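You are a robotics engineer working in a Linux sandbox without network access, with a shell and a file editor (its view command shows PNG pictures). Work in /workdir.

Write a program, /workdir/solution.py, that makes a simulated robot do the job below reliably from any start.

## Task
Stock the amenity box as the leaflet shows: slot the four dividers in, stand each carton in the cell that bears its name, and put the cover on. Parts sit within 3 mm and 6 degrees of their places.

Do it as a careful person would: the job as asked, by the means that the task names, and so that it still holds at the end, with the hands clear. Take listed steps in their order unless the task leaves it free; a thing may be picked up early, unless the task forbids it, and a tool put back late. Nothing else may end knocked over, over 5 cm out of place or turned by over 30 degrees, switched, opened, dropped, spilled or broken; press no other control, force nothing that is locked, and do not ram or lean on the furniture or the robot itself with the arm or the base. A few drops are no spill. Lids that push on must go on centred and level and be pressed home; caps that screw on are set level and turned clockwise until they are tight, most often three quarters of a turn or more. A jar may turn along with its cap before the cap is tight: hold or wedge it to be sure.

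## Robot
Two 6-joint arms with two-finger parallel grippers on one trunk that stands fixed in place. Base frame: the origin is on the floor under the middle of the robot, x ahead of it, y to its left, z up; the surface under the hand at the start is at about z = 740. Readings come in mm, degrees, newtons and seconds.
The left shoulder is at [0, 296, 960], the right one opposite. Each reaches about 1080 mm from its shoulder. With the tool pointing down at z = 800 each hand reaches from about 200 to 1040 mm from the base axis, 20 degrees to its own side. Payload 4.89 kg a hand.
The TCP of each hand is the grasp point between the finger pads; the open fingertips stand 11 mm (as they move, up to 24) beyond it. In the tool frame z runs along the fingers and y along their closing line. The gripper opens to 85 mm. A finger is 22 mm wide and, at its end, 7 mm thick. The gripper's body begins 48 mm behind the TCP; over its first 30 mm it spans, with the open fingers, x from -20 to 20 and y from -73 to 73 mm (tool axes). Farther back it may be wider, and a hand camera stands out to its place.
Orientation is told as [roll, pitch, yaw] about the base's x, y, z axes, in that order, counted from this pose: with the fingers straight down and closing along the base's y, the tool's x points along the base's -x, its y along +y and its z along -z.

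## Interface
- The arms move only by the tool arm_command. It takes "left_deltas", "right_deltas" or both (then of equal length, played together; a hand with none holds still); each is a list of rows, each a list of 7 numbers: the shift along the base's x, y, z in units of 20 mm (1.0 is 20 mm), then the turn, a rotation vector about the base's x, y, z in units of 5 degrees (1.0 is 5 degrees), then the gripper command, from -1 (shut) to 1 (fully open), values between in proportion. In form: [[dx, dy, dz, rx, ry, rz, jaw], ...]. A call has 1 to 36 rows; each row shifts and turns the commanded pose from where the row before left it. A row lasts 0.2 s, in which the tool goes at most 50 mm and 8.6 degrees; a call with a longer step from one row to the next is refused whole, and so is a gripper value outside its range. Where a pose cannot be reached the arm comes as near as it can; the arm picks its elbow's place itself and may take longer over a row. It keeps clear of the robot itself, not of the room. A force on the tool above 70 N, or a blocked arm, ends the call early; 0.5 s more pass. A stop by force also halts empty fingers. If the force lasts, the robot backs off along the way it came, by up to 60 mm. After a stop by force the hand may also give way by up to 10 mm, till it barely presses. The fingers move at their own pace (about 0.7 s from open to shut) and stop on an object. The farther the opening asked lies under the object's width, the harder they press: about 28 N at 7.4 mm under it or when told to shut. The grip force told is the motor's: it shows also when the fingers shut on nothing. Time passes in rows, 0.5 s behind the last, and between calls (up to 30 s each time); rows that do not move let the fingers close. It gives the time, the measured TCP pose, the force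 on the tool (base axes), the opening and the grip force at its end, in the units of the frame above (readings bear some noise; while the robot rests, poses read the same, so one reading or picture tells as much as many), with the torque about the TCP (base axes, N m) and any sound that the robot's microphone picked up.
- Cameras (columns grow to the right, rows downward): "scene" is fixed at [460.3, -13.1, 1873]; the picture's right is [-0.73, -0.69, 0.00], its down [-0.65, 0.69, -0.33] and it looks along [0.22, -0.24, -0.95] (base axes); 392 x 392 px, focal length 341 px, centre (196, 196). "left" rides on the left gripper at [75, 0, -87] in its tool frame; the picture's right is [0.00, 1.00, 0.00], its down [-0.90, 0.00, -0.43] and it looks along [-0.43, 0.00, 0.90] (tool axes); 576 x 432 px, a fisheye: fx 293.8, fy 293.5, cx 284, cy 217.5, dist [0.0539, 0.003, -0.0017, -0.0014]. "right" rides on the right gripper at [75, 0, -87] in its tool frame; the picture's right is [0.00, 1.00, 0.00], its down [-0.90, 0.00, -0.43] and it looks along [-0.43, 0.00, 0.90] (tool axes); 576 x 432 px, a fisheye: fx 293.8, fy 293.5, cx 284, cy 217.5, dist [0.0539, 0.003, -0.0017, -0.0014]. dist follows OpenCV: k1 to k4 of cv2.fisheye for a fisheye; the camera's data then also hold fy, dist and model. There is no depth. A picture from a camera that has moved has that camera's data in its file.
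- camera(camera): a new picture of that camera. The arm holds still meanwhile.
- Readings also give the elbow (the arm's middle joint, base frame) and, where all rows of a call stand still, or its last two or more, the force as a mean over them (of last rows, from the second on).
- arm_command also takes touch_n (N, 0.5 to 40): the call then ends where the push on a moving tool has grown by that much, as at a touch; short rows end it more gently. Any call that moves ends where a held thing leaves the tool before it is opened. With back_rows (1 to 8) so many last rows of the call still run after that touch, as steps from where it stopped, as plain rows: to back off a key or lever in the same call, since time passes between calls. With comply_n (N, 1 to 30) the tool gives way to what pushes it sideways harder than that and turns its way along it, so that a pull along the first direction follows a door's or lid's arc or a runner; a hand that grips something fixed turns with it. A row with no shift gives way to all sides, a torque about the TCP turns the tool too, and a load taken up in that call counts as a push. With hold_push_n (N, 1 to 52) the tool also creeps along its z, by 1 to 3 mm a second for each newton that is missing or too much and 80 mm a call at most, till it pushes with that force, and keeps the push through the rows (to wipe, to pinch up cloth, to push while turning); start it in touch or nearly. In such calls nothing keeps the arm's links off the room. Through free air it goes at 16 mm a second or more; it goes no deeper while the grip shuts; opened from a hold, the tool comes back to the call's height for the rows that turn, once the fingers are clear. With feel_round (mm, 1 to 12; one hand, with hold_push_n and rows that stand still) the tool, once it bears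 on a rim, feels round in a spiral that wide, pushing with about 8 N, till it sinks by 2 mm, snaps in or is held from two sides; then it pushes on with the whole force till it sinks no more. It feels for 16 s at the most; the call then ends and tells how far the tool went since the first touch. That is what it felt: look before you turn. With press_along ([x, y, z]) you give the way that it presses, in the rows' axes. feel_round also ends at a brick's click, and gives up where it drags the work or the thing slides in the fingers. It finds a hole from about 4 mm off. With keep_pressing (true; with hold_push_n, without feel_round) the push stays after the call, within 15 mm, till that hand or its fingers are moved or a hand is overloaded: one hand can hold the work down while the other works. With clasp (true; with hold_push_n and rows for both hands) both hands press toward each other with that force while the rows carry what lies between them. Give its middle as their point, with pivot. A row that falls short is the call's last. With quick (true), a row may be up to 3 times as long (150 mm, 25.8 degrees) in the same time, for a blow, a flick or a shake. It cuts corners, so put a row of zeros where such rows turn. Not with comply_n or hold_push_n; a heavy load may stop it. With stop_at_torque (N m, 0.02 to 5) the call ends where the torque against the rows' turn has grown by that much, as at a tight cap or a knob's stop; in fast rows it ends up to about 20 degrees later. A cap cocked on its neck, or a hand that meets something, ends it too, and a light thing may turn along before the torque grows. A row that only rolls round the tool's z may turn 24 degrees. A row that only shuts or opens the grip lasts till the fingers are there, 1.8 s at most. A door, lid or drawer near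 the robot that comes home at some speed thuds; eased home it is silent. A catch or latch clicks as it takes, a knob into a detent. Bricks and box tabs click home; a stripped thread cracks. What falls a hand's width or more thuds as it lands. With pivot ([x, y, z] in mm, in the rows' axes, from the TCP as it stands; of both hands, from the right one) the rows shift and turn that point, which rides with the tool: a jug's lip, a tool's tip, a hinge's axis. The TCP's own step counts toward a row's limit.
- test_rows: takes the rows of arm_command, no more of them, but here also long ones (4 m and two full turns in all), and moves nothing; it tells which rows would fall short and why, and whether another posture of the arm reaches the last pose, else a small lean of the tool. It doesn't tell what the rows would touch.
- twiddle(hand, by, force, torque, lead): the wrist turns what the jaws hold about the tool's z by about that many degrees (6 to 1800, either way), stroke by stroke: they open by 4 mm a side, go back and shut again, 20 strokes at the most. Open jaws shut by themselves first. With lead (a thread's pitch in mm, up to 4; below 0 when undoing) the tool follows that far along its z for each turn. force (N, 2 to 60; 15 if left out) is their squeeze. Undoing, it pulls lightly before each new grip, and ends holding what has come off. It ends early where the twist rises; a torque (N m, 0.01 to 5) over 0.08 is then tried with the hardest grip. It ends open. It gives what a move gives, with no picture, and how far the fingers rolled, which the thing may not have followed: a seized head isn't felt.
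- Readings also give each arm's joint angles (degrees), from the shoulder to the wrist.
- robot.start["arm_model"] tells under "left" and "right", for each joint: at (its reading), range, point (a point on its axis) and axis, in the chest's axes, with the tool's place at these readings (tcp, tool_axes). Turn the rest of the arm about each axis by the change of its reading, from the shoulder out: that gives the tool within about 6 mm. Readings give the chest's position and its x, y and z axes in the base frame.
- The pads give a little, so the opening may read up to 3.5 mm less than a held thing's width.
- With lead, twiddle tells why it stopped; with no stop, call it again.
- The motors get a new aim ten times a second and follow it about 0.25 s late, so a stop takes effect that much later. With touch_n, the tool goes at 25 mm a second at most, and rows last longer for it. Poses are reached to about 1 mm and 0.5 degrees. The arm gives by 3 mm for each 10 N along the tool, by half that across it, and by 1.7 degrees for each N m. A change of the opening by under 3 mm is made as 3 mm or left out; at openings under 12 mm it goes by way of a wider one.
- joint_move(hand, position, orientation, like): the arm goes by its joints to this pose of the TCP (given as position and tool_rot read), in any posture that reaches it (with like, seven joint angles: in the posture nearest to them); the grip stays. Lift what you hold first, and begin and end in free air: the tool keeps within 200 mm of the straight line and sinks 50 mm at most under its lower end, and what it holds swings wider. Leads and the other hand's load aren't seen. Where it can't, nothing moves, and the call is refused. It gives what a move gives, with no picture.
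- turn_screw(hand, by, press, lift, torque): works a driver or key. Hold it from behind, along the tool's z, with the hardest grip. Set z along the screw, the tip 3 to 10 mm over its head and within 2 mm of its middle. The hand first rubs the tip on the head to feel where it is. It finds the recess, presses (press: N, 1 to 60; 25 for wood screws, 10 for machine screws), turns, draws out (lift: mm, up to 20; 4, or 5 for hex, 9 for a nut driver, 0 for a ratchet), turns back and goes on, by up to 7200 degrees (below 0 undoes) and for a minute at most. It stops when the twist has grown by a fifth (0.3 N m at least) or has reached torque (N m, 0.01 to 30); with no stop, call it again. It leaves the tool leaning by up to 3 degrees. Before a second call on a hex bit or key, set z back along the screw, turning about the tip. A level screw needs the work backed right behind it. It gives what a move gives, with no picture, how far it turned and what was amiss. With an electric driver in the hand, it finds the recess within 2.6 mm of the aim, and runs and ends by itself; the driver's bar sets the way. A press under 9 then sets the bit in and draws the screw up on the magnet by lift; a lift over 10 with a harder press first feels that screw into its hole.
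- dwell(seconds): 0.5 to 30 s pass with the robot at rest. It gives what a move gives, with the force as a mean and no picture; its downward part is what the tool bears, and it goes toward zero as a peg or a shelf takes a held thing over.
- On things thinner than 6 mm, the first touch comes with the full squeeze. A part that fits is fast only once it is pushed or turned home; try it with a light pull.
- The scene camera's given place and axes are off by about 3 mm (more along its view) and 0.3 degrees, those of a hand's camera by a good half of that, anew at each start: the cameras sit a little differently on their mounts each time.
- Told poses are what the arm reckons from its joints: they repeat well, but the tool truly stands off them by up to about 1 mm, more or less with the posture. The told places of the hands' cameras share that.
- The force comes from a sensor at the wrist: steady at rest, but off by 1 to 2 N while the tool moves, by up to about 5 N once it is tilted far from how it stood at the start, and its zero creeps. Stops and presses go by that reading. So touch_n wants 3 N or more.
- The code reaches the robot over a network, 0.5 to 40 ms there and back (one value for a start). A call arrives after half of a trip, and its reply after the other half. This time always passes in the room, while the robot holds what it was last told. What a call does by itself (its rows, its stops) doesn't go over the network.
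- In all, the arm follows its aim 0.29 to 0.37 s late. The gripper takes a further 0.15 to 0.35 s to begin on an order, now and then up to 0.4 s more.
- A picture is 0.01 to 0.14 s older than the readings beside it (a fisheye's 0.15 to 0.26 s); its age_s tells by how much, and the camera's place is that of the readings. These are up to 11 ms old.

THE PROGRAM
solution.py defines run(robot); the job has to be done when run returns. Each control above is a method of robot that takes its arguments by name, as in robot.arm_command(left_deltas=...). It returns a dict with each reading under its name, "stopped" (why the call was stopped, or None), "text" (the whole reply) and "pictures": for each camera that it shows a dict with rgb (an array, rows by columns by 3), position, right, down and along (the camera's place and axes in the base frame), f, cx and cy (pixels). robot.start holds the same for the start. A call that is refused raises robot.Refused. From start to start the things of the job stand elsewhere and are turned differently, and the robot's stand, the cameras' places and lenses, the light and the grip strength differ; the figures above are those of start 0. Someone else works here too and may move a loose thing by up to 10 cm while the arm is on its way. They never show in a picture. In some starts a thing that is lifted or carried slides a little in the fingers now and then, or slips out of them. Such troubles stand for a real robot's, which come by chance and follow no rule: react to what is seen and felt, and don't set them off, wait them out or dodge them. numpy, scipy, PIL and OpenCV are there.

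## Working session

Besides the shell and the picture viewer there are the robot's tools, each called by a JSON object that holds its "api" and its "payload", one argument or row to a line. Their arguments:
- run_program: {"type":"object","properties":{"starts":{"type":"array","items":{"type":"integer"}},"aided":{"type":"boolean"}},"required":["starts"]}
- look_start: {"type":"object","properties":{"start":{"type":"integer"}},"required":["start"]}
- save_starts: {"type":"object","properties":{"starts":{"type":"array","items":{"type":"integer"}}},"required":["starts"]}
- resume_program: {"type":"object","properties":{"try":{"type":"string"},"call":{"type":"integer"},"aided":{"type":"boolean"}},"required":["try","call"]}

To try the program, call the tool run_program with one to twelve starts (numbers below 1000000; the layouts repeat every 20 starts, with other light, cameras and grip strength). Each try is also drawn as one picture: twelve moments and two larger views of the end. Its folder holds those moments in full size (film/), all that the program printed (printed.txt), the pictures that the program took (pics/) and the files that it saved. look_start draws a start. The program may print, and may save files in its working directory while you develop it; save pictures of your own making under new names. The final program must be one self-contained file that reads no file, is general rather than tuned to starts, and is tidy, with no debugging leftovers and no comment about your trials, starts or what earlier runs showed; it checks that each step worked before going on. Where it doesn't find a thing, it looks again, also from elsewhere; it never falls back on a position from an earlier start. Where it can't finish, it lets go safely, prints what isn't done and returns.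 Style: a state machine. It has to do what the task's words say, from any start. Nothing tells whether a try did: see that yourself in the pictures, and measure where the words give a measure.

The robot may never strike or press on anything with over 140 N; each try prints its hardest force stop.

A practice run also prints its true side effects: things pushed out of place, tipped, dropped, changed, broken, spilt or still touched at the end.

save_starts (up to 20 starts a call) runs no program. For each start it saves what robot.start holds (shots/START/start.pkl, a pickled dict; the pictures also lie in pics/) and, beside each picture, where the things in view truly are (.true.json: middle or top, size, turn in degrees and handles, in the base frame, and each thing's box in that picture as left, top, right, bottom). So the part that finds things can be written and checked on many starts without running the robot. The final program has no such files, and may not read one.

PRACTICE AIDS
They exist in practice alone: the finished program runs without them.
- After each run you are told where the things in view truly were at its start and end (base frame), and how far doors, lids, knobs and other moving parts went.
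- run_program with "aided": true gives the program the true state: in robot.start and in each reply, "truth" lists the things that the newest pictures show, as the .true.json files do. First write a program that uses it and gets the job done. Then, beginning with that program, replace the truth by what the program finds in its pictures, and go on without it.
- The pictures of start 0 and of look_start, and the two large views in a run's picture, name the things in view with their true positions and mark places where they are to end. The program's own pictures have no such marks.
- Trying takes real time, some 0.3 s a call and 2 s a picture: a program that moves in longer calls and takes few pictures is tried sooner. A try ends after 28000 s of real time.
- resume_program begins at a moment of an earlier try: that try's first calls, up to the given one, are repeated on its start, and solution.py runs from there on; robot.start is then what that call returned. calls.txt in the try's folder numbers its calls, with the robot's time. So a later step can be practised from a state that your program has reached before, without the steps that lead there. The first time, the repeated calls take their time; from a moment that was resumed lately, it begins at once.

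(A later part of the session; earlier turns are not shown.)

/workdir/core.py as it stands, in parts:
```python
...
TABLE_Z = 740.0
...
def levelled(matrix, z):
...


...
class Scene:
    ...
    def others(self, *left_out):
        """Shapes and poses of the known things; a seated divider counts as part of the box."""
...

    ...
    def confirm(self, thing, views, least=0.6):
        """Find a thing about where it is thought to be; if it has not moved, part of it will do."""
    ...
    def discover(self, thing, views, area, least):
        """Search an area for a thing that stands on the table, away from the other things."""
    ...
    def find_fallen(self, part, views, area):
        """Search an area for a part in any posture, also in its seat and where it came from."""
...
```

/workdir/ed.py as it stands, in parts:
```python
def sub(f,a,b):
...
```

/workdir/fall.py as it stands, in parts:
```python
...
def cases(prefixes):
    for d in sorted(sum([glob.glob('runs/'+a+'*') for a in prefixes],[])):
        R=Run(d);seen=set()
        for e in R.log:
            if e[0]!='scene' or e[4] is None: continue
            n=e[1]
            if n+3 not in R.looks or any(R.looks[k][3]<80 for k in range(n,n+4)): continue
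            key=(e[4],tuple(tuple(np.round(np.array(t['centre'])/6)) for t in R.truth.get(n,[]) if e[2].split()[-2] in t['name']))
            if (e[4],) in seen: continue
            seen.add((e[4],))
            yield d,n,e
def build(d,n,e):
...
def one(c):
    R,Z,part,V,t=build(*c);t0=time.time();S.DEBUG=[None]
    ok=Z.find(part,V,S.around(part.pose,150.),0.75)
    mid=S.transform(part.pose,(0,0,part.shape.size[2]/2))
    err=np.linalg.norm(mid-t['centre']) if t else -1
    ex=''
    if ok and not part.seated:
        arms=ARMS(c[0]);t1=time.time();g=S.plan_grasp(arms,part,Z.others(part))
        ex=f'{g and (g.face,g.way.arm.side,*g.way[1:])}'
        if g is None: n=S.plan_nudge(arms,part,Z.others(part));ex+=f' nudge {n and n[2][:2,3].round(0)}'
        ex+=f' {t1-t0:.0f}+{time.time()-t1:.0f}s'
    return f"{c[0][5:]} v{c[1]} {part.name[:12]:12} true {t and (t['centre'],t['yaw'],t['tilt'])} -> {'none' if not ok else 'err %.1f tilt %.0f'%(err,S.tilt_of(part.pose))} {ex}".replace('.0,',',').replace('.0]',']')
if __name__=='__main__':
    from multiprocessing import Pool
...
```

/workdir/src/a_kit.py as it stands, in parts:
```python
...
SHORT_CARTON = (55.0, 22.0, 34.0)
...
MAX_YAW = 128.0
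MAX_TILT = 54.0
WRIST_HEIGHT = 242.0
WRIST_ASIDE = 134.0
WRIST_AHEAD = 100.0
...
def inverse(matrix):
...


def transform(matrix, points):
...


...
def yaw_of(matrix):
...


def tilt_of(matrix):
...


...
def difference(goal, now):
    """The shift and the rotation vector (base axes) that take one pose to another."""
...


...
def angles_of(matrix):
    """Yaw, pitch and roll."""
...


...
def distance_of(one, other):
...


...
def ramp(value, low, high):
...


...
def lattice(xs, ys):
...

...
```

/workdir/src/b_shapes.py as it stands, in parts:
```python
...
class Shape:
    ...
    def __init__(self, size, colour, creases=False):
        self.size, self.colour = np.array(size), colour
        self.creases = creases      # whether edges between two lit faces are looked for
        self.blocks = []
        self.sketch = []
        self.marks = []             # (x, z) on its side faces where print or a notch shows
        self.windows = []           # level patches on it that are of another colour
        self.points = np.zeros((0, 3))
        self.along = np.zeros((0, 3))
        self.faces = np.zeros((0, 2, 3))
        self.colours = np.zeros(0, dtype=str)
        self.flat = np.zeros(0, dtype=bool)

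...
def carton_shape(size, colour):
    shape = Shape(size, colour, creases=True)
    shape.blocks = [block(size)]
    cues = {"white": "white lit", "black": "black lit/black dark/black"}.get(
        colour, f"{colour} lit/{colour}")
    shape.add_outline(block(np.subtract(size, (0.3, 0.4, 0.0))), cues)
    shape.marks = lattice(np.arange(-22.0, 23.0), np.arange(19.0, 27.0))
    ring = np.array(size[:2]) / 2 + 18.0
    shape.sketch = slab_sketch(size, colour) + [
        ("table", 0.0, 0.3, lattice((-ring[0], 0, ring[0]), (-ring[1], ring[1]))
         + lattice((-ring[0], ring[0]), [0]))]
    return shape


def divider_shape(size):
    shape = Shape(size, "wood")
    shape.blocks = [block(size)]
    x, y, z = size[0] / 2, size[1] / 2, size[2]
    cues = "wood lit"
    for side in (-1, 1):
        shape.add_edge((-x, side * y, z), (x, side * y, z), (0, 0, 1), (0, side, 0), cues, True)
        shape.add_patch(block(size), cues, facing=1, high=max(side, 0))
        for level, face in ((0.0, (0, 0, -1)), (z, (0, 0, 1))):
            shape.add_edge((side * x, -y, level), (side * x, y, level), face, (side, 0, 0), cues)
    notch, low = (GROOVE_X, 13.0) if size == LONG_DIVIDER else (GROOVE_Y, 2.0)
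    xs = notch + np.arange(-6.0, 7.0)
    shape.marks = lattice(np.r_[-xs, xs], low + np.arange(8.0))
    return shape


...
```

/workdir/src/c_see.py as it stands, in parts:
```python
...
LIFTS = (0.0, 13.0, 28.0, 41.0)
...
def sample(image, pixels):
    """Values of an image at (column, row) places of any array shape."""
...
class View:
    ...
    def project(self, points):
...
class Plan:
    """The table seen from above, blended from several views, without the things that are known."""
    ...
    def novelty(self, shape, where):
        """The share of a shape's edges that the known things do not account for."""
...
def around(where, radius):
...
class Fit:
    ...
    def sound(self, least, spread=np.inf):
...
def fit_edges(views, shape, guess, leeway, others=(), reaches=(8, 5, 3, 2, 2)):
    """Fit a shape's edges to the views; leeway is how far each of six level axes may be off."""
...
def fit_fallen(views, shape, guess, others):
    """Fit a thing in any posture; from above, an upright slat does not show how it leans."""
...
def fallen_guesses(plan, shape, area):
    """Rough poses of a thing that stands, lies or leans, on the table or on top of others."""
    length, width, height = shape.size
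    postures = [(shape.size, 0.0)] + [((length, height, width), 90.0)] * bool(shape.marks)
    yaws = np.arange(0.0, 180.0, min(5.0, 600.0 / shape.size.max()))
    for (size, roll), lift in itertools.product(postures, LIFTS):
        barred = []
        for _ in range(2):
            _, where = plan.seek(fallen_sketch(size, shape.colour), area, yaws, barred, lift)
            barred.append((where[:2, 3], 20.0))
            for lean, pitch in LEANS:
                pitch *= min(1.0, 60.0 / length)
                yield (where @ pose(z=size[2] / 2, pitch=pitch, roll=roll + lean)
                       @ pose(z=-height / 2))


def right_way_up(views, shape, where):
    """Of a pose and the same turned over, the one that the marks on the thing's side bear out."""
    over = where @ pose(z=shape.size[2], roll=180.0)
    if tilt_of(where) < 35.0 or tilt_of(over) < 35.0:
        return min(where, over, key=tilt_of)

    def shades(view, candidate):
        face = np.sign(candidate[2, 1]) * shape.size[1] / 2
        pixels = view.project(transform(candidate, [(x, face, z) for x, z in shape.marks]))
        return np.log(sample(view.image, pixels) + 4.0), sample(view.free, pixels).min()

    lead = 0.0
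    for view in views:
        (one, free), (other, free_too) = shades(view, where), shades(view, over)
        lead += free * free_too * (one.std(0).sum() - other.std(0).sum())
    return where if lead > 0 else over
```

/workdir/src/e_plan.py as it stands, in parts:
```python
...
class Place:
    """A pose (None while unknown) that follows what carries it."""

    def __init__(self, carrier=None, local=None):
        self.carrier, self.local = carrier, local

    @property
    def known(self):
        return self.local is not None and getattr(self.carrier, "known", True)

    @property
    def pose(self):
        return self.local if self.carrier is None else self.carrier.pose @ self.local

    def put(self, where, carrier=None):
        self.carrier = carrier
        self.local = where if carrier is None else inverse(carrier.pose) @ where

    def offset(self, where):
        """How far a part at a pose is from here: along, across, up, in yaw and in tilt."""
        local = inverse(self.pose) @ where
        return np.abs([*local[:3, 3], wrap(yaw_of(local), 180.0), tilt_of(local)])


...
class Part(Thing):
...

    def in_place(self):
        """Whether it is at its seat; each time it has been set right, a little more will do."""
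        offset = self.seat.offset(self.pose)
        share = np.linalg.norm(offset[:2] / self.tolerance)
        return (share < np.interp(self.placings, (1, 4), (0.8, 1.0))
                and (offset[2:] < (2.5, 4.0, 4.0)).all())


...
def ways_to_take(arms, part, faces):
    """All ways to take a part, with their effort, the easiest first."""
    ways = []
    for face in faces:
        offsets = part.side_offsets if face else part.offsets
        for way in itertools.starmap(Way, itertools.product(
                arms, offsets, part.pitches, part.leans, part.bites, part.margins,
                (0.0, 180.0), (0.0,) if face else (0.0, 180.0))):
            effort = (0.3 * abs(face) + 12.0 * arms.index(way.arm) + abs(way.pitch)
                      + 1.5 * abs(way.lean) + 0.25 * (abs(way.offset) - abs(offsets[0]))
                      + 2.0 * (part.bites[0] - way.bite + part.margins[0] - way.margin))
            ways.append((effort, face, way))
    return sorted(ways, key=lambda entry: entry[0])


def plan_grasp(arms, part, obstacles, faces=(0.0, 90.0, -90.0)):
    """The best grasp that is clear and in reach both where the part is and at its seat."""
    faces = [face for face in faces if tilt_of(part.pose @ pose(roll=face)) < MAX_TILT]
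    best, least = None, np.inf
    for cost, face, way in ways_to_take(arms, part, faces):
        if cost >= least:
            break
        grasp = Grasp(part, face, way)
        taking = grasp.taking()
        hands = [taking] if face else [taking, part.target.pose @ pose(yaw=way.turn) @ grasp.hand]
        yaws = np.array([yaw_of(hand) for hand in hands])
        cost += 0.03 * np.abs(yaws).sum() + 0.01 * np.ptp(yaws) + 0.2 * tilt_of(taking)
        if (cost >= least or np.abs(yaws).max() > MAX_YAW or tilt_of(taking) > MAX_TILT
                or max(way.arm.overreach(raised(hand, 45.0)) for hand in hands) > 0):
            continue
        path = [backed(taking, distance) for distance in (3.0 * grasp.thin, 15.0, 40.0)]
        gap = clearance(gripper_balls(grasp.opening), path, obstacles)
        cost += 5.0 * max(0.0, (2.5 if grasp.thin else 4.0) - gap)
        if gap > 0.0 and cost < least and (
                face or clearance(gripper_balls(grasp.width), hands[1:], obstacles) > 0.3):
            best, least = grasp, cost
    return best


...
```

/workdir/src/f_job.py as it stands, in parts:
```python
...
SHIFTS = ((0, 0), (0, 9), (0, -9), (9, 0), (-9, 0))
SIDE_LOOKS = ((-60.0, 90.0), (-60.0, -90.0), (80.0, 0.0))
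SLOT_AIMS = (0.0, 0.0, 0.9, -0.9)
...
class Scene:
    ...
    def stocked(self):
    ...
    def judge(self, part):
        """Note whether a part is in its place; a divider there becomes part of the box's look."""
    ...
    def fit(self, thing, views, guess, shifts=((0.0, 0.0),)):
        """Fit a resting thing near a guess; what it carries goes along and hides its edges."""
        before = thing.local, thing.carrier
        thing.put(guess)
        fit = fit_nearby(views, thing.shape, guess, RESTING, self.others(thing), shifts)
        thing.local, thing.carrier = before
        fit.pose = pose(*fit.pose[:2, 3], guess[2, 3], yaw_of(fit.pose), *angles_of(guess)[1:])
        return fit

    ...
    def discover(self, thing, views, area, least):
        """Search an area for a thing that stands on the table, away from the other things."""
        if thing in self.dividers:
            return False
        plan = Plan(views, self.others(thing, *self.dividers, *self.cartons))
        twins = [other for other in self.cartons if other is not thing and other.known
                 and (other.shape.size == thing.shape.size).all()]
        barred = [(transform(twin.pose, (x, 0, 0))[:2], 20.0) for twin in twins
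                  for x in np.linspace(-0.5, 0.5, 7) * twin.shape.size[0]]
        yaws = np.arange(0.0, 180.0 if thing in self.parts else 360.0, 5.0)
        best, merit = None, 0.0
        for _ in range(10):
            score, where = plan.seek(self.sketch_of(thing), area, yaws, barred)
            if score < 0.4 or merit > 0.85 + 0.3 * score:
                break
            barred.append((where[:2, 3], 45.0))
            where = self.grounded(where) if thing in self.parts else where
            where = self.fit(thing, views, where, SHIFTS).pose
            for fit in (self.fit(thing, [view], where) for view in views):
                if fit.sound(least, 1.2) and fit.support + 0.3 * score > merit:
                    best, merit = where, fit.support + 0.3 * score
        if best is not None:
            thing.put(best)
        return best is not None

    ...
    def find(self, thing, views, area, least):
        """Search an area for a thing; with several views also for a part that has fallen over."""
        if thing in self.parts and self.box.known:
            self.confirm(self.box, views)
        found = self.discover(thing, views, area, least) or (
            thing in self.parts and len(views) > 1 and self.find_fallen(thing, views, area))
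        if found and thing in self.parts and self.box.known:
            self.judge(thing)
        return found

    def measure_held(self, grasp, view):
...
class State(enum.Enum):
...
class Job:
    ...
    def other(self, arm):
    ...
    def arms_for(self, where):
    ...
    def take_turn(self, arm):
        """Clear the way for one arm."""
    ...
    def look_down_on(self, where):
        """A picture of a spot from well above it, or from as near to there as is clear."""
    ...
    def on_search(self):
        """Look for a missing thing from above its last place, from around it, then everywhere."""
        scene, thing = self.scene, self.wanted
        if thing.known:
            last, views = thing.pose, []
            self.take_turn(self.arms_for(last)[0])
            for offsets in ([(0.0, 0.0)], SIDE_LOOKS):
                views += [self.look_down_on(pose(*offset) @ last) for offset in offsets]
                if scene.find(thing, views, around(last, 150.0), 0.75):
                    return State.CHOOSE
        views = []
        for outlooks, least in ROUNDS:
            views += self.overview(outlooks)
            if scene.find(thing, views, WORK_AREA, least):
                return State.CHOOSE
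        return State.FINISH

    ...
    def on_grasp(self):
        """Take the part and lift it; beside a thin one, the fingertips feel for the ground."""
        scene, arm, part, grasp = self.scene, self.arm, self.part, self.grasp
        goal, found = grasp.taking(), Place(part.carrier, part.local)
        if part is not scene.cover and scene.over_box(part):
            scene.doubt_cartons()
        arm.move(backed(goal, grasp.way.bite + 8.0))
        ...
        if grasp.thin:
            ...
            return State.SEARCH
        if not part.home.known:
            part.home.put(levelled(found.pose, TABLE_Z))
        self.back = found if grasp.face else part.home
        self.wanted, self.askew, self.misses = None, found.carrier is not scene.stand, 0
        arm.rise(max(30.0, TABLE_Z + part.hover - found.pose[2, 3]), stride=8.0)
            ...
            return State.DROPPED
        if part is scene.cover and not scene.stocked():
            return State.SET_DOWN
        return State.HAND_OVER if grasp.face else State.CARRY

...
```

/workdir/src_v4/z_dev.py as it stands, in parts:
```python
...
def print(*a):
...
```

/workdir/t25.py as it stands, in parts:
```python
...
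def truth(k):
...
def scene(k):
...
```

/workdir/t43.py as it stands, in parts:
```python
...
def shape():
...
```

View /workdir/v/m.png

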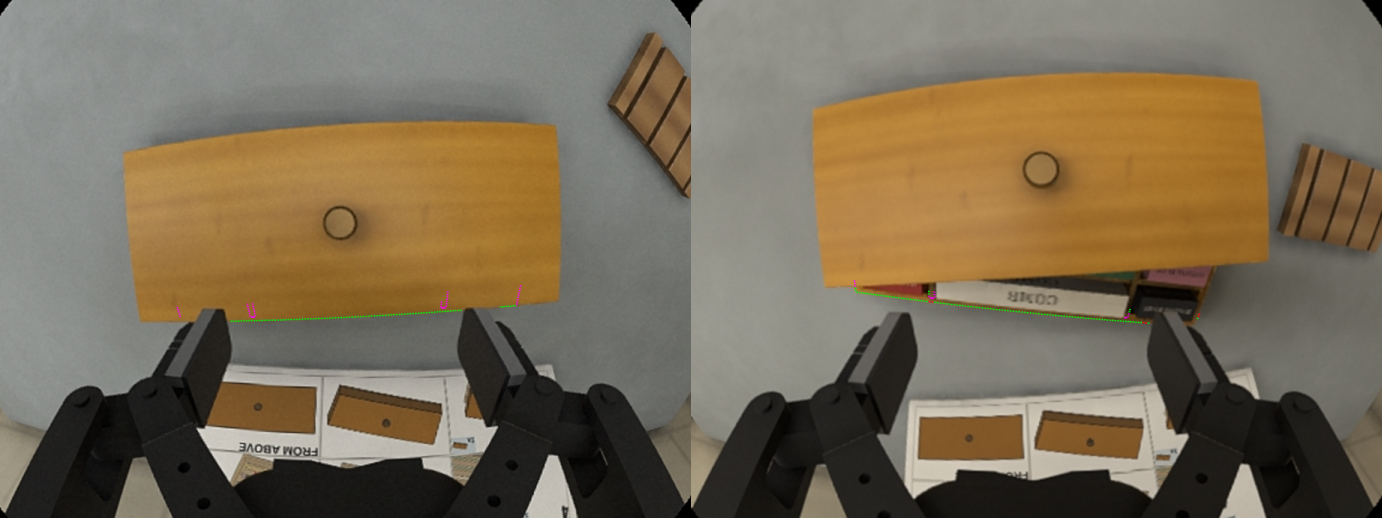

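```bash
cd /workdir && python - <<'EOF'
from ed import sub
sub('a_kit.py', "MAX_TILT = 54.0\n", "MAX_TILT = 54.0\nEND_PITCHES = (45.0, -45.0)\n")
sub('b_shapes.py', """        self.marks = []             # (x, z) on its side faces where print or a notch shows
""", """        self.postures = [pose()]    # the ways it can come to rest
        self.marks = []             # (x, z) on its side faces where print or a notch shows
""")
sub('b_shapes.py', """    shape.marks = lattice(np.arange(-22.0, 23.0), np.arange(19.0, 27.0))
""", """    shape.postures += [pose(roll=90.0)] + [pose(pitch=90.0)] * (size == SHORT_CARTON)
    shape.marks = lattice(np.arange(-22.0, 23.0), np.arange(19.0, 27.0))
""")
sub('b_shapes.py', """    shape.marks = lattice(np.r_[-xs, xs], low + np.arange(8.0))
""", """    shape.postures += [pose(roll=90.0)]
    shape.marks = lattice(np.r_[-xs, xs], low + np.arange(8.0))
""")
sub('c_see.py', """    length, width, height = shape.size
    postures = [(shape.size, 0.0)] + [((length, height, width), 90.0)] * bool(shape.marks)
    yaws = np.arange(0.0, 180.0, min(5.0, 600.0 / shape.size.max()))
    for (size, roll), lift in itertools.product(postures, LIFTS):
        barred = []
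""", """    length, _, height = shape.size
    yaws = np.arange(0.0, 180.0, min(5.0, 600.0 / shape.size.max()))
    for posture, lift in itertools.product(shape.postures, LIFTS):
        size, barred = np.abs(transform(posture, shape.size)), []
""")
sub('c_see.py', """                yield (where @ pose(z=size[2] / 2, pitch=pitch, roll=roll + lean)
                       @ pose(z=-height / 2))
""", """                yield (where @ pose(z=size[2] / 2, pitch=pitch, roll=lean) @ posture
                       @ pose(z=-height / 2))
""")
sub('c_see.py', """    def shades(view, candidate):
        face = np.sign(candidate[2, 1]) * shape.size[1] / 2
        pixels = view.project(transform(candidate, [(x, face, z) for x, z in shape.marks]))
        return np.log(sample(view.image, pixels) + 4.0), sample(view.free, pixels).min()

    lead = 0.0
    for view in views:
        (one, free), (other, free_too) = shades(view, where), shades(view, over)
        lead += free * free_too * (one.std(0).sum() - other.std(0).sum())
""", """    def shades(view, candidate):
        sight = transform(inverse(candidate), view.eye)
        face = np.sign(sight[1]) * shape.size[1] / 2
        pixels = view.project(transform(candidate, [(x, face, z) for x, z in shape.marks]))
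        weight = sample(view.free, pixels).min() * ramp(abs(sight[1] / np.linalg.norm(sight)),
                                                        0.2, 0.5)
        return np.log(sample(view.image, pixels) + 4.0).std(0).sum(), weight

    lead = 0.0
    for view in views:
        (one, weight), (other, other_weight) = shades(view, where), shades(view, over)
        lead += min(weight, other_weight) * (one - other)
""")
sub('f_job.py', """        fit.pose = pose(*fit.pose[:2, 3], guess[2, 3], yaw_of(fit.pose), *angles_of(guess)[1:])
""", """        turn = difference(fit.pose, guess)[5]
        fit.pose = pose(*fit.pose[:2, 3], 0.0, turn) @ pose(*-guess[:2, 3]) @ guess
""")
sub('f_job.py', """        barred = [(transform(twin.pose, (x, 0, 0))[:2], 20.0) for twin in twins
                  for x in np.linspace(-0.5, 0.5, 7) * twin.shape.size[0]]
""", """        taken = [twin.pose @ pose(x=x) for twin in twins
                 for x in np.linspace(-0.5, 0.5, 7) * twin.shape.size[0]]
        barred = [(spot[:2, 3], 20.0) for spot in taken]
""")
sub('f_job.py', """            where = self.fit(thing, views, where, SHIFTS).pose
""", """            where = self.fit(thing, views, where, SHIFTS).pose
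            if any(distance_of(where, spot) < 18.0 for spot in taken):
                continue
""")
sub('f_job.py', """        if part is scene.cover and not scene.stocked():
            return State.SET_DOWN
""", """        if part.on_end or (part is scene.cover and not scene.stocked()):
            return State.SET_DOWN
""")
sub('e_plan.py', """    def in_place(self):
""", """    @property
    def on_end(self):
        \"\"\"Whether it stands on its end: then it is taken aslant and set upright at its home.\"\"\"
        return abs(self.pose[2, 0]) > 0.7

    def in_place(self):
""")
sub('e_plan.py', """    ways = []
    for face in faces:
""", """    ways, pitches = [], END_PITCHES if part.on_end else part.pitches
    for face in faces:
""")
sub('e_plan.py', "arms, offsets, part.pitches, part.leans", "arms, offsets, pitches, part.leans")
sub('e_plan.py', """    faces = [face for face in faces if tilt_of(part.pose @ pose(roll=face)) < MAX_TILT]
    best, least = None, np.inf
""", """    faces = [face for face in faces if tilt_of(part.pose @ pose(roll=face)) < MAX_TILT]
    faces, goal = ([0.0], part.home.pose) if part.on_end else (faces, part.target.pose)
    best, least = None, np.inf
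""")
sub('e_plan.py', "[taking, part.target.pose @ pose(yaw=way.turn) @ grasp.hand]", "[taking, goal @ pose(yaw=way.turn) @ grasp.hand]")
EOF
sh build.sh dev; awk 'length>100 {print FILENAME": "FNR}' src/[a-f]*.py; sed -i 's/if (e\[4\],) in seen: continue/if (e[4],) in seen and not os.environ.get("ALL"): continue/' fall.py; time python fall.py 030 029 026 024 022 021 020 019 2>&1 | cut -c1-200
```

```text
Traceback (most recent call last):
  File "/workdir/fall.py", line 51, in <module>
    for r in Pool(2).imap(one,list(cases(sys.argv[1:]))): print(r,flush=True)
                              ~~~~^^^^^^^^^^^^^^^^^^^^^
  File "/workdir/fall.py", line 11, in cases
    key=(e[4],tuple(tuple(np.round(np.array(t['centre'])/6)) for t in R.truth.get(n,[]) if e[2].split()[-2] in t['name']))
              ~~~~~^^^^^^^^^^^^^^^^^^^^^^^^^^^^^^^^^^^^^^^^^^^^^^^^^^^^^^^^^^^^^^^^^^^^^^^^^^^^^^^^^^^^^^^^^^^^^^^^^^^^^^
  File "/workdir/fall.py", line 11, in <genexpr>
    key=(e[4],tuple(tuple(np.round(np.array(t['centre'])/6)) for t in R.truth.get(n,[]) if e[2].split()[-2] in t['name']))
                                                                                           ~~~~~~~~~~~~^^^^
IndexError: list index out of range
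real	0m1.154s
user	0m1.155s
sys	0m0.102s
```

```bash
cd /workdir && python - <<'EOF'
from ed import sub
sub('e_plan.py', """    @property
    def on_end(self):
""", """    def spare_place(self):
        \"\"\"Where it can be set down: its home, which is the table below it until one is noted.\"\"\"
        if not self.home.known:
            self.home.put(levelled(self.pose, TABLE_Z))
        return self.home

    @property
    def on_end(self):
""")
sub('e_plan.py', "    faces, goal = ([0.0], part.home.pose) if part.on_end else (faces, part.target.pose)\n",
 "    faces, goal = ([0.0], part.spare_place()) if part.on_end else (faces, part.target)\n")
sub('e_plan.py', "[taking, goal @ pose(yaw=way.turn)", "[taking, goal.pose @ pose(yaw=way.turn)")
sub('f_job.py', """        if not part.home.known:
            part.home.put(levelled(found.pose, TABLE_Z))
        self.back = found if grasp.face else part.home
""", """        home = part.spare_place()
        self.back = found if grasp.face else home
""")
sub('/workdir/fall.py', "            key=(e[4],tuple(tuple(np.round(np.array(t['centre'])/6)) for t in R.truth.get(n,[]) if e[2].split()[-2] in t['name']))\n", "")
EOF
sh build.sh dev; time python fall.py 030 029 026 024 022 021 020 019 2>&1 | cut -c1-200
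```

```text
019_start3 v13 comb carton  true ([589, -366, 751], 39, 90) -> err 1.2 tilt 91 (90, 'right', -25, 0, 0, 10, 7, 0, 0.0) 27+0s
020_start1 v6 first long d true ([647, 407, 756], 9, 0) -> err 0.3 tilt 0 (0, 'left', -70, 0, 0, 10, 7, 0, 0.0) 22+0s
020_start1 v27 second long  true ([709, 91, 770], 77, 4) -> err 1.1 tilt 5 (0, 'left', -70, 0, 0, 10, 7, 0, 0.0) 24+0s
020_start1 v60 first short  true ([666, 291, 742], 11, 90) -> err 0.8 tilt 89 None nudge [34.  7.] 16+0s
020_start1 v88 second short true ([656, 369, 756], 9, 0) -> err 0.0 tilt 0 (0, 'left', 0, 0, 0, 6, 7, 0, 180.0) 14+0s
020_start11 v6 first long d true ([677, 181, 753], -38, 81) -> err 1.2 tilt 80 (-90, 'left', 0, 0, 0, 10, 7, 180, 0.0) 22+0s
020_start11 v36 second long  true ([699, 315, 755], -23, 90) -> err 1.5 tilt 88 (-90, 'left', 0, 0, 0, 10, 7, 180, 0.0) 23+0s
020_start11 v66 first short  true ([662, 164, 753], -15, 110) -> err 1.3 tilt 110 (90, 'left', -42, 0, 0, 10, 2.5, 180, 0.0) 13+0s
020_start11 v88 second short true ([663, 133, 781], -5, 0) -> err 2.1 tilt 1 (0, 'left', 0, 0, 0, 10, 7, 180, 180.0) 13+0s
020_start5 v6 first long d true ([739, 74, 770], 87, 4) -> err 0.8 tilt 4 (0, 'left', -70, 0, 0, 10, 7, 0, 180.0) 24+0s
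020_start5 v23 second long  true ([721, 92, 758], 87, 0) -> err 4.0 tilt 6 (0, 'left', -70, 0, 0, 10, 7, 0, 180.0) 23+0s
020_start5 v43 first short  true ([782, 406, 755], 3, 90) -> err 1.1 tilt 89 None nudge [  1. -12.] 13+0s
020_start5 v73 second short true ([737, 33, 781], 1, 0) -> err 0.7 tilt 0 (0, 'left', 0, 0, 0, 10, 7, 0, 0.0) 13+0s
020_start9 v6 first long d true ([618, 95, 765], -70, 88) -> err 0.9 tilt 88 (-90, 'left', 0, 0, 0, 10, 7, 180, 0.0) 27+0s
020_start9 v36 second long  true ([588, 370, 755], -3, 90) -> err 0.6 tilt 89 (-90, 'left', 0, 0, 0, 10, 7, 180, 0.0) 25+0s
020_start9 v66 first short  true ([576, 238, 756], -3, 0) -> err 0.4 tilt 0 None nudge None 12+0s
020_start9 v96 second short true ([635, -48, 781], 2, 0) -> err 1.9 tilt 1 (0, 'left', 0, 0, 0, 10, 7, 0, 0.0) 14+0s
021_start1 v6 first long d true ([683, 206, 772], 55, 90) -> err 0.9 tilt 90 (90, 'left', 0, 0, 0, 10, 7, 0, 0.0) 23+0s
021_start1 v18 second long  true ([679, 344, 772], 35, 69) -> err 0.4 tilt 69 (90, 'left', 0, 0, 0, 10, 7, 0, 0.0) 24+0s
021_start1 v49 second short true ([717, 222, 780], -27, 0) -> err 151.2 tilt 91 (-90, 'left', 42, 0, 0, 10, 7, 0, 0.0) 13+0s
021_start11 v6 first long d true ([672, 181, 748], -35, 117) -> err 3.1 tilt 104 (-90, 'left', 0, 0, 0, 10, 7, 180, 0.0) 24+0s
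021_start11 v30 second long  true ([667, 189, 742], -32, 90) -> err 1.6 tilt 88 (90, 'left', 0, 0, 0, 10, 7, 180, 0.0) 23+0s
021_start11 v42 first short  true ([649, 70, 772], 0, 90) -> err 1.5 tilt 92 (-90, 'left', -42, 0, 0, 10, 7, 0, 0.0) 13+0s
021_start11 v74 second short true ([671, 197, 742], -4, 90) -> err 0.8 tilt 91 (90, 'left', -42, 0, 0, 10, 2.5, 180, 0.0) 13+0s
021_start5 v6 first long d true ([739, 80, 770], 87, 4) -> err 1.4 tilt 4 (0, 'left', -70, 0, 0, 10, 7, 0, 180.0) 24+0s
021_start5 v17 second long  true ([727, 71, 770], 87, 4) -> err 1.1 tilt 4 (0, 'left', -70, 0, 0, 10, 7, 0, 180.0) 25+0s
021_start5 v28 first short  true ([743, 159, 772], -3, 90) -> err 1.5 tilt 89 (-90, 'left', -42, 0, 0, 10, 7, 180, 0.0) 12+0s
021_start5 v40 second short true ([779, 462, 755], 7, 90) -> err 0.5 tilt 89 (90, 'left', -42, 0, 0, 10, 7, 0, 0.0) 12+0s
021_start9 v6 first long d true ([629, 96, 772], -61, 90) -> err 1.1 tilt 89 (-90, 'left', 0, 0, 0, 10, 7, 180, 0.0) 28+0s
021_start9 v18 second long  true ([589, 356, 764], -5, 0) -> err 1.5 tilt 0 (0, 'left', -70, 0, 0, 10, 7, 180, 180.0) 24+0s
021_start9 v29 first short  true ([614, 105, 780], 0, 0) -> err 1.4 tilt 0 (0, 'left', 0, 0, 0, 10, 7, 0, 0.0) 10+0s
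021_start9 v40 second short true ([617, 38, 780], 1, 0) -> err 2.1 tilt 3 (0, 'left', 0, 0, 0, 10, 7, 0, 0.0) 10+0s
022_start23 v6 first long d true ([589, -32, 770], -90, 4) -> err 3.3 tilt 4 (0, 'left', -70, 0, 0, 10, 7, 180, 180.0) 24+0s
022_start37 v18 second short true ([657, 251, 756], 20, 0) -> err 0.6 tilt 0 (0, 'left', 0, 0, 0, 10, 7, 0, 0.0) 13+0s
022_start38 v102 sewing kit c true ([737, -228, 764], -87, 0) -> err 2.8 tilt 0 (0, 'left', -8, -8, 0, 6, 2.5, 180, 180.0) 4+1s
024_start22 v75 cover        true ([597, -96, 771], -94, 0) -> err 11.1 tilt 0 (0, 'left', 0, 0, 0, 16, 10, 180, 180.0) 3+0s
026_start48 v11 first long d true ([738, 265, 756], -2, 0) -> err 0.3 tilt 0 (0, 'left', -70, 0, 0, 10, 7, 180, 180.0) 20+0s
029_start52 v30 cotton buds  true ([767, 110, 764], 92, 0) -> err 1.2 tilt 0 
030_start43 v27 cotton buds  true ([588, 72, 764], 87, 0) -> err 1.9 tilt 0 
030_start43 v46 dental kit c true ([548, -76, 780], -91, 90) -> err 1.2 tilt 90 (-90, 'left', -25, 0, 0, 10, 7, 0, 0.0) 26+0s
030_start43 v71 dental kit c true ([548, -76, 780], -91, 90) -> none 
030_start43 v119 sewing kit c true ([542, -192, 786], -91, 0) -> err 0.8 tilt 1 (0, 'left', 0, 0, 0, 10, 7, 180, 0.0) 18+0s
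030_start43 v142 cover        true ([628, -36, 793], -81, 13) -> err 12.9 tilt 13 (0, 'left', 0, 0, 0, 16, 10, 0, 0.0) 28+0s
030_start43 v154 comb carton  true ([629, -49, 764], 90, 0) -> err 0.8 tilt 0 (0, 'left', 0, 0, 0, 10, 7, 0, 180.0) 5+0s
030_start43 v180 ear plugs ca true ([589, -169, 772], 90, 49) -> err 11.7 tilt 0 (0, 'left', -16, 0, 12, 6, 2.5, 0, 180.0) 5+8s
030_start47 v26 cotton buds  true ([605, 183, 775], -99, 27) -> err 1.2 tilt 27 (0, 'left', 0, 0, 0, 10, 7, 0, 180.0) 16+0s
030_start47 v45 dental kit c true ([598, 107, 777], -101, 9) -> err 1.3 tilt 9 (0, 'left', 0, 0, 0, 10, 7, 0, 180.0) 25+0s
030_start47 v71 sewing kit c true ([549, 11, 764], 79, 0) -> err 0.8 tilt 0 
030_start47 v105 cover        true ([535, 128, 791], -86, 18) -> err 13.2 tilt 18 (0, 'left', 0, 0, 0, 16, 10, 180, 180.0) 30+0s
030_start49 v26 cotton buds  true ([596, 74, 786], 100, 0) -> err 1.3 tilt 1 (0, 'left', 0, 0, 0, 10, 7, 180, 180.0) 17+0s
030_start49 v45 dental kit c true ([634, -12, 777], -87, 9) -> err 0.4 tilt 9 (0, 'left', 20, 0, 0, 10, 7, 180, 180.0) 28+0s
030_start49 v75 sewing kit c true ([601, -191, 767], -10, 90) -> err 0.7 tilt 90 (0, 'left', 0, -45, 0, 10, 7, 0, 180.0) 17+0s
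030_start49 v142 cover        true ([583, 11, 785], -88, 13) -> err 11.7 tilt 13 (0, 'left', 0, 0, 0, 16, 10, 0, 0.0) 27+0s
030_start50 v26 cotton buds  true ([682, 171, 764], 95, 0) -> err 0.9 tilt 0 
030_start50 v45 dental kit c true ([690, 15, 780], -89, 90) -> err 17.9 tilt 0 (0, 'left', 20, 0, 6, 6, 2.5, 180, 180.0) 9+2s
030_start50 v77 sewing kit c true ([666, -71, 764], -84, 0) -> err 1.6 tilt 0 
030_start50 v103 cover        true ([660, 50, 792], -86, 18) -> err 12.8 tilt 18 (0, 'left', 0, 0, 0, 16, 10, 0, 0.0) 29+0s
real	8m35.335s
user	16m20.046s
sys	0m6.158s
```

```bash
cd /workdir; cat > t44.py <<'EOF'
# upright discovery vs any-posture search, by the same rating
from fall import *
def one(c):
    R,Z,part,V,t=build(*c)
    if part in Z.dividers or t is None: return ''
    area=S.around(part.pose,150.);Z.confirm(Z.box,V)
    last=part.pose
    def info():
        P=part.pose;oth=Z.others(part);f=S.fit_fallen(V,part.shape,P,oth)
        plan=S.Plan(V,[(o,a) for o,a in oth if o.colour==part.shape.colour]);nov=plan.novelty(part.shape,f.pose)
        g=S.fit_edges(V,part.shape,P,S.RESTING,oth)
        mid=S.transform(P,(0,0,31 if part is Z.cover else 17))
        return 'err %.1f tilt %.0f sup %.2f/%.2f rate %.0f'%(np.linalg.norm(mid-t['centre']),S.tilt_of(P),g.support,f.support,f.merit*f.support**2*nov)
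    o=f"{c[0][5:]} v{c[1]} {part.name[:10]:10} tilt {t['tilt']:3}"
    ok=Z.discover(part,V[:1],area,0.75);o+=' | 1v '+('err %.1f'%np.linalg.norm(S.transform(part.pose,(0,0,31 if part is Z.cover else 17))-t['centre']) if ok else '-');part.put(last)
    ok=Z.discover(part,V,area,0.75);o+=' | 4v '+(info() if ok else '-');part.put(last)
    ok=Z.find_fallen(part,V,area);o+=' | fallen '+(info() if ok else '-')
    return o
if __name__=='__main__':
    from multiprocessing import Pool
    C=[c for c in cases(sys.argv[1:]) if c[2][4]>3]
    for r in Pool(2).imap(one,C):
        if r: print(r,flush=True)
EOF
time python t44.py 030 029 026 025 024 022 019 2>&1 | cut -c1-200
```

```text
019_start3 v13 comb carto tilt  90 | 1v - | 4v - | fallen err 1.2 tilt 91 sup 0.76/0.76 rate 209
022_start38 v102 sewing kit tilt   0 | 1v err 5.7 | 4v err 2.8 tilt 0 sup 0.87/0.88 rate 130 | fallen err 1.6 tilt 0 sup 0.87/0.87 rate 128
024_start22 v75 cover      tilt   0 | 1v err 1.2 | 4v err 1.4 tilt 0 sup 0.88/0.85 rate 379 | fallen err 1.4 tilt 0 sup 0.88/0.85 rate 383
029_start52 v30 cotton bud tilt   0 | 1v - | 4v err 1.2 tilt 0 sup 0.90/0.89 rate 133 | fallen err 1.6 tilt 0 sup 0.90/0.90 rate 139
030_start43 v27 cotton bud tilt   0 | 1v - | 4v err 1.9 tilt 0 sup 0.89/0.89 rate 131 | fallen err 1.1 tilt 4 sup 0.91/0.88 rate 136
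030_start43 v46 dental kit tilt  90 | 1v - | 4v - | fallen err 1.2 tilt 90 sup 0.99/1.00 rate 456
030_start43 v71 dental kit tilt  90 | 1v - | 4v - | fallen -
030_start43 v119 sewing kit tilt   0 | 1v - | 4v - | fallen err 0.8 tilt 1 sup 0.96/0.96 rate 198
030_start43 v142 cover      tilt  13 | 1v - | 4v - | fallen err 2.1 tilt 13 sup 0.99/0.99 rate 729
030_start43 v154 comb carto tilt   0 | 1v - | 4v err 0.8 tilt 0 sup 0.96/0.96 rate 346 | fallen err 0.9 tilt 0 sup 0.97/0.96 rate 346
030_start43 v180 ear plugs  tilt  49 | 1v - | 4v err 11.7 tilt 0 sup 0.53/0.64 rate 32 | fallen err 1.3 tilt 130 sup 0.93/0.93 rate 240
030_start47 v26 cotton bud tilt  27 | 1v - | 4v - | fallen err 1.2 tilt 27 sup 0.89/0.90 rate 160
030_start47 v45 dental kit tilt   9 | 1v - | 4v - | fallen err 1.3 tilt 9 sup 0.83/0.82 rate 258
030_start47 v71 sewing kit tilt   0 | 1v err 0.8 | 4v err 0.8 tilt 0 sup 0.98/0.97 rate 55 | fallen err 0.6 tilt 0 sup 1.00/0.98 rate 59
030_start47 v105 cover      tilt  18 | 1v - | 4v - | fallen err 2.6 tilt 18 sup 0.94/0.94 rate 717
030_start49 v26 cotton bud tilt   0 | 1v - | 4v - | fallen err 1.3 tilt 1 sup 0.90/0.91 rate 192
030_start49 v45 dental kit tilt   9 | 1v - | 4v - | fallen err 0.4 tilt 9 sup 0.87/0.86 rate 323
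030_start49 v75 sewing kit tilt  90 | 1v - | 4v - | fallen err 0.7 tilt 90 sup 0.83/0.84 rate 152
030_start49 v142 cover      tilt  13 | 1v - | 4v - | fallen err 0.7 tilt 13 sup 0.95/0.95 rate 725
030_start50 v26 cotton bud tilt   0 | 1v - | 4v err 0.9 tilt 0 sup 0.82/0.84 rate 108 | fallen err 1.1 tilt 5 sup 0.88/0.86 rate 123
030_start50 v45 dental kit tilt  90 | 1v - | 4v err 17.9 tilt 0 sup 0.32/0.42 rate 17 | fallen err 1.6 tilt 91 sup 0.95/0.95 rate 495
030_start50 v77 sewing kit tilt   0 | 1v err 1.6 | 4v err 1.6 tilt 0 sup 0.98/0.95 rate 51 | fallen err 1.9 tilt 0 sup 0.98/0.97 rate 52
030_start50 v103 cover      tilt  18 | 1v - | 4v - | fallen err 2.0 tilt 18 sup 1.00/1.00 rate 1291
real	4m49.541s
user	8m36.956s
sys	0m2.191s
```

```bash
cd /workdir && python - <<'EOF'
from ed import sub
sub('f_job.py', """        \"\"\"Search an area for a thing; with several views also for a part that has fallen over.\"\"\"
        if thing in self.parts and self.box.known:
            self.confirm(self.box, views)
        found = self.discover(thing, views, area, least) or (
            thing in self.parts and len(views) > 1 and self.find_fallen(thing, views, area))
        if found and thing in self.parts and self.box.known:
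            self.judge(thing)
        return found
""", """        \"\"\"Search an area for a thing; a part that is not plainly upright may have fallen over.\"\"\"
        if thing not in self.parts:
            return self.discover(thing, views, area, least)
        self.confirm(self.box, views)
        found = self.discover(thing, views, area, least)
        if not (found and self.fit(thing, views, thing.pose).sound(0.7)):
            found = self.find_fallen(thing, views, area) or found
        if found:
            self.judge(thing)
        return found
""")
sub('f_job.py', """        \"\"\"Look for a missing thing from above its last place, from around it, then everywhere.\"\"\"
        scene, thing = self.scene, self.wanted
        if thing.known:
            last, views = thing.pose, []
            self.take_turn(self.arms_for(last)[0])
            for offsets in ([(0.0, 0.0)], SIDE_LOOKS):
                views += [self.look_down_on(pose(*offset) @ last) for offset in offsets]
                if scene.find(thing, views, around(last, 150.0), 0.75):
                    return State.CHOOSE
""", """        \"\"\"Look for a missing thing from around its last place, then all over the table.\"\"\"
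        scene, thing = self.scene, self.wanted
        if thing.known:
            last = thing.pose
            self.take_turn(self.arms_for(last)[0])
            views = [self.look_down_on(pose(*offset) @ last) for offset in SEARCH_LOOKS]
            if scene.find(thing, views, around(last, 150.0), 0.75):
                return State.CHOOSE
""")
sub('f_job.py', "SIDE_LOOKS = ((-60.0, 90.0),", "SEARCH_LOOKS = ((0.0, 0.0), (-60.0, 90.0),")
sub('c_see.py', "if tilt_of(where) < 35.0 or tilt_of(over) < 35.0:", "if min(tilt_of(where), tilt_of(over)) < 55.0:")
EOF
grep -n "scene.box, self.part.carrier" -A3 src/f_job.py; awk 'length>100 {print FILENAME": "FNR}' src/[a-f]*.py; sh mkdrop.sh "5,8,12,13" "0,1,2,3,4,5,6,7,8,9,10,11,12,13" "0.88,0.94,1.0" "0"
```

```text
344:        self.wanted = next((thing for thing in (scene.box, self.part.carrier or self.part)
345-                            if not thing.known), None)
346-        return State.APPROACH if self.wanted is None else State.SEARCH
347-
```

{"api": "run_program", "payload": {
  "starts": [43,49],
  "aided": true
}}

```text
start 43: the program ran to its end; ended at 966 s after 432 calls; force stops 0; side effects: none; picture: runs/031_start43/film.png
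truly, at the start (base frame, mm): amenity box middle [590.0, -50.0, 755.0], turned -90.0 degrees; long divider middle [500.0, 302.0, 756.0], turned -2.0 degrees; short divider middle [497.0, 218.0, 756.0], turned -2.0 degrees; long divider middle [498.0, 260.0, 756.0], turned -2.0 degrees; short divider middle [496.0, 177.0, 756.0], turned -2.0 degrees; shower cap carton middle [627.0, -250.0, 757.0], turned -9.0 degrees; cotton buds carton middle [360.0, -480.0, 757.0], turned 4.0 degrees; shoe sponge carton middle [394.0, -389.0, 757.0], turned -76.0 degrees; dental kit carton middle [404.0, -278.0, 757.0], turned -6.0 degrees; dental kit carton middle [722.0, -143.0, 757.0], turned 86.0 degrees; comb carton middle [553.0, -367.0, 757.0], turned 33.0 degrees; sewing kit carton middle [438.0, -519.0, 757.0], turned -103.0 degrees; ear plugs carton middle [743.0, -288.0, 757.0], turned 2.0 degrees; hand cream carton middle [732.0, -474.0, 757.0], turned 49.0 degrees; bamboo cover middle [422.0, -31.0, 771.0], turned -95.0 degrees; divider stand middle [498.0, 239.0, 746.0], turned -92.0 degrees
truly, at the end (base frame, mm): amenity box middle [588.0, -49.0, 755.0], turned -90.0 degrees; long divider middle [570.0, -49.0, 758.0], turned -90.0 degrees; short divider middle [588.0, -135.0, 758.0], turned 0.0 degrees; long divider middle [607.0, -49.0, 758.0], turned -90.0 degrees; short divider middle [588.0, 37.0, 758.0], turned 0.0 degrees; shower cap carton middle [551.0, 72.0, 764.0], turned -90.0 degrees; dental kit carton middle [588.0, -50.0, 764.0], turned -90.0 degrees; dental kit carton middle [551.0, -49.0, 764.0], turned 90.0 degrees; comb carton middle [626.0, -49.0, 764.0], turned 90.0 degrees; sewing kit carton middle [534.0, -260.0, 767.0], turned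 -175.0 degrees; ear plugs carton middle [588.0, -170.0, 764.0], turned 90.0 degrees; hand cream carton middle [627.0, -170.0, 764.0], turned 90.0 degrees; bamboo cover middle [588.0, -49.0, 778.0], turned -90.0 degrees; divider stand middle [498.0, 239.0, 746.0], turned -92.0 degrees
The box is stocked and covered.

start 49: the program ran to its end; ended at 1086 s after 466 calls; force stops 0; side effects: none; picture: runs/031_start49/film.png
truly, at the start (base frame, mm): amenity box middle [633.0, 8.0, 755.0], turned -88.0 degrees; long divider middle [583.0, 364.0, 756.0], turned -3.0 degrees; short divider middle [578.0, 280.0, 756.0], turned -3.0 degrees; long divider middle [581.0, 322.0, 756.0], turned -3.0 degrees; short divider middle [576.0, 238.0, 756.0], turned -3.0 degrees; shower cap carton middle [467.0, -331.0, 757.0], turned -72.0 degrees; cotton buds carton middle [383.0, -314.0, 757.0], turned 153.0 degrees; shoe sponge carton middle [421.0, -423.0, 757.0], turned 31.0 degrees; dental kit carton middle [543.0, -282.0, 757.0], turned -89.0 degrees; dental kit carton middle [685.0, -349.0, 757.0], turned -69.0 degrees; comb carton middle [599.0, -281.0, 757.0], turned -85.0 degrees; sewing kit carton middle [538.0, -456.0, 757.0], turned 160.0 degrees; ear plugs carton middle [507.0, -151.0, 757.0], turned -102.0 degrees; hand cream carton middle [423.0, -484.0, 757.0], turned 168.0 degrees; bamboo cover middle [395.0, -16.0, 771.0], turned -87.0 degrees; divider stand middle [579.0, 301.0, 746.0], turned -93.0 degrees
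truly, at the end (base frame, mm): amenity box middle [631.0, 11.0, 755.0], turned -88.0 degrees; long divider middle [612.0, 10.0, 758.0], turned -88.0 degrees; short divider middle [634.0, -76.0, 758.0], turned 2.0 degrees; long divider middle [649.0, 11.0, 758.0], turned -88.0 degrees; short divider middle [628.0, 98.0, 758.0], turned 2.0 degrees; shower cap carton middle [590.0, 131.0, 764.0], turned -88.0 degrees; cotton buds carton middle [627.0, 133.0, 764.0], turned 92.0 degrees; shoe sponge carton middle [665.0, 133.0, 764.0], turned 92.0 degrees; dental kit carton middle [593.0, 11.0, 764.0], turned -88.0 degrees; dental kit carton middle [631.0, 12.0, 764.0], turned -88.0 degrees; comb carton middle [669.0, 12.0, 764.0], turned -88.0 degrees; sewing kit carton middle [601.0, -202.0, 767.0], turned -1.0 degrees; bamboo cover middle [630.0, 11.0, 778.0], turned -88.0 degrees; divider stand middle [580.0, 300.0, 746.0], turned -93.0 degrees
The box is stocked and covered.
```

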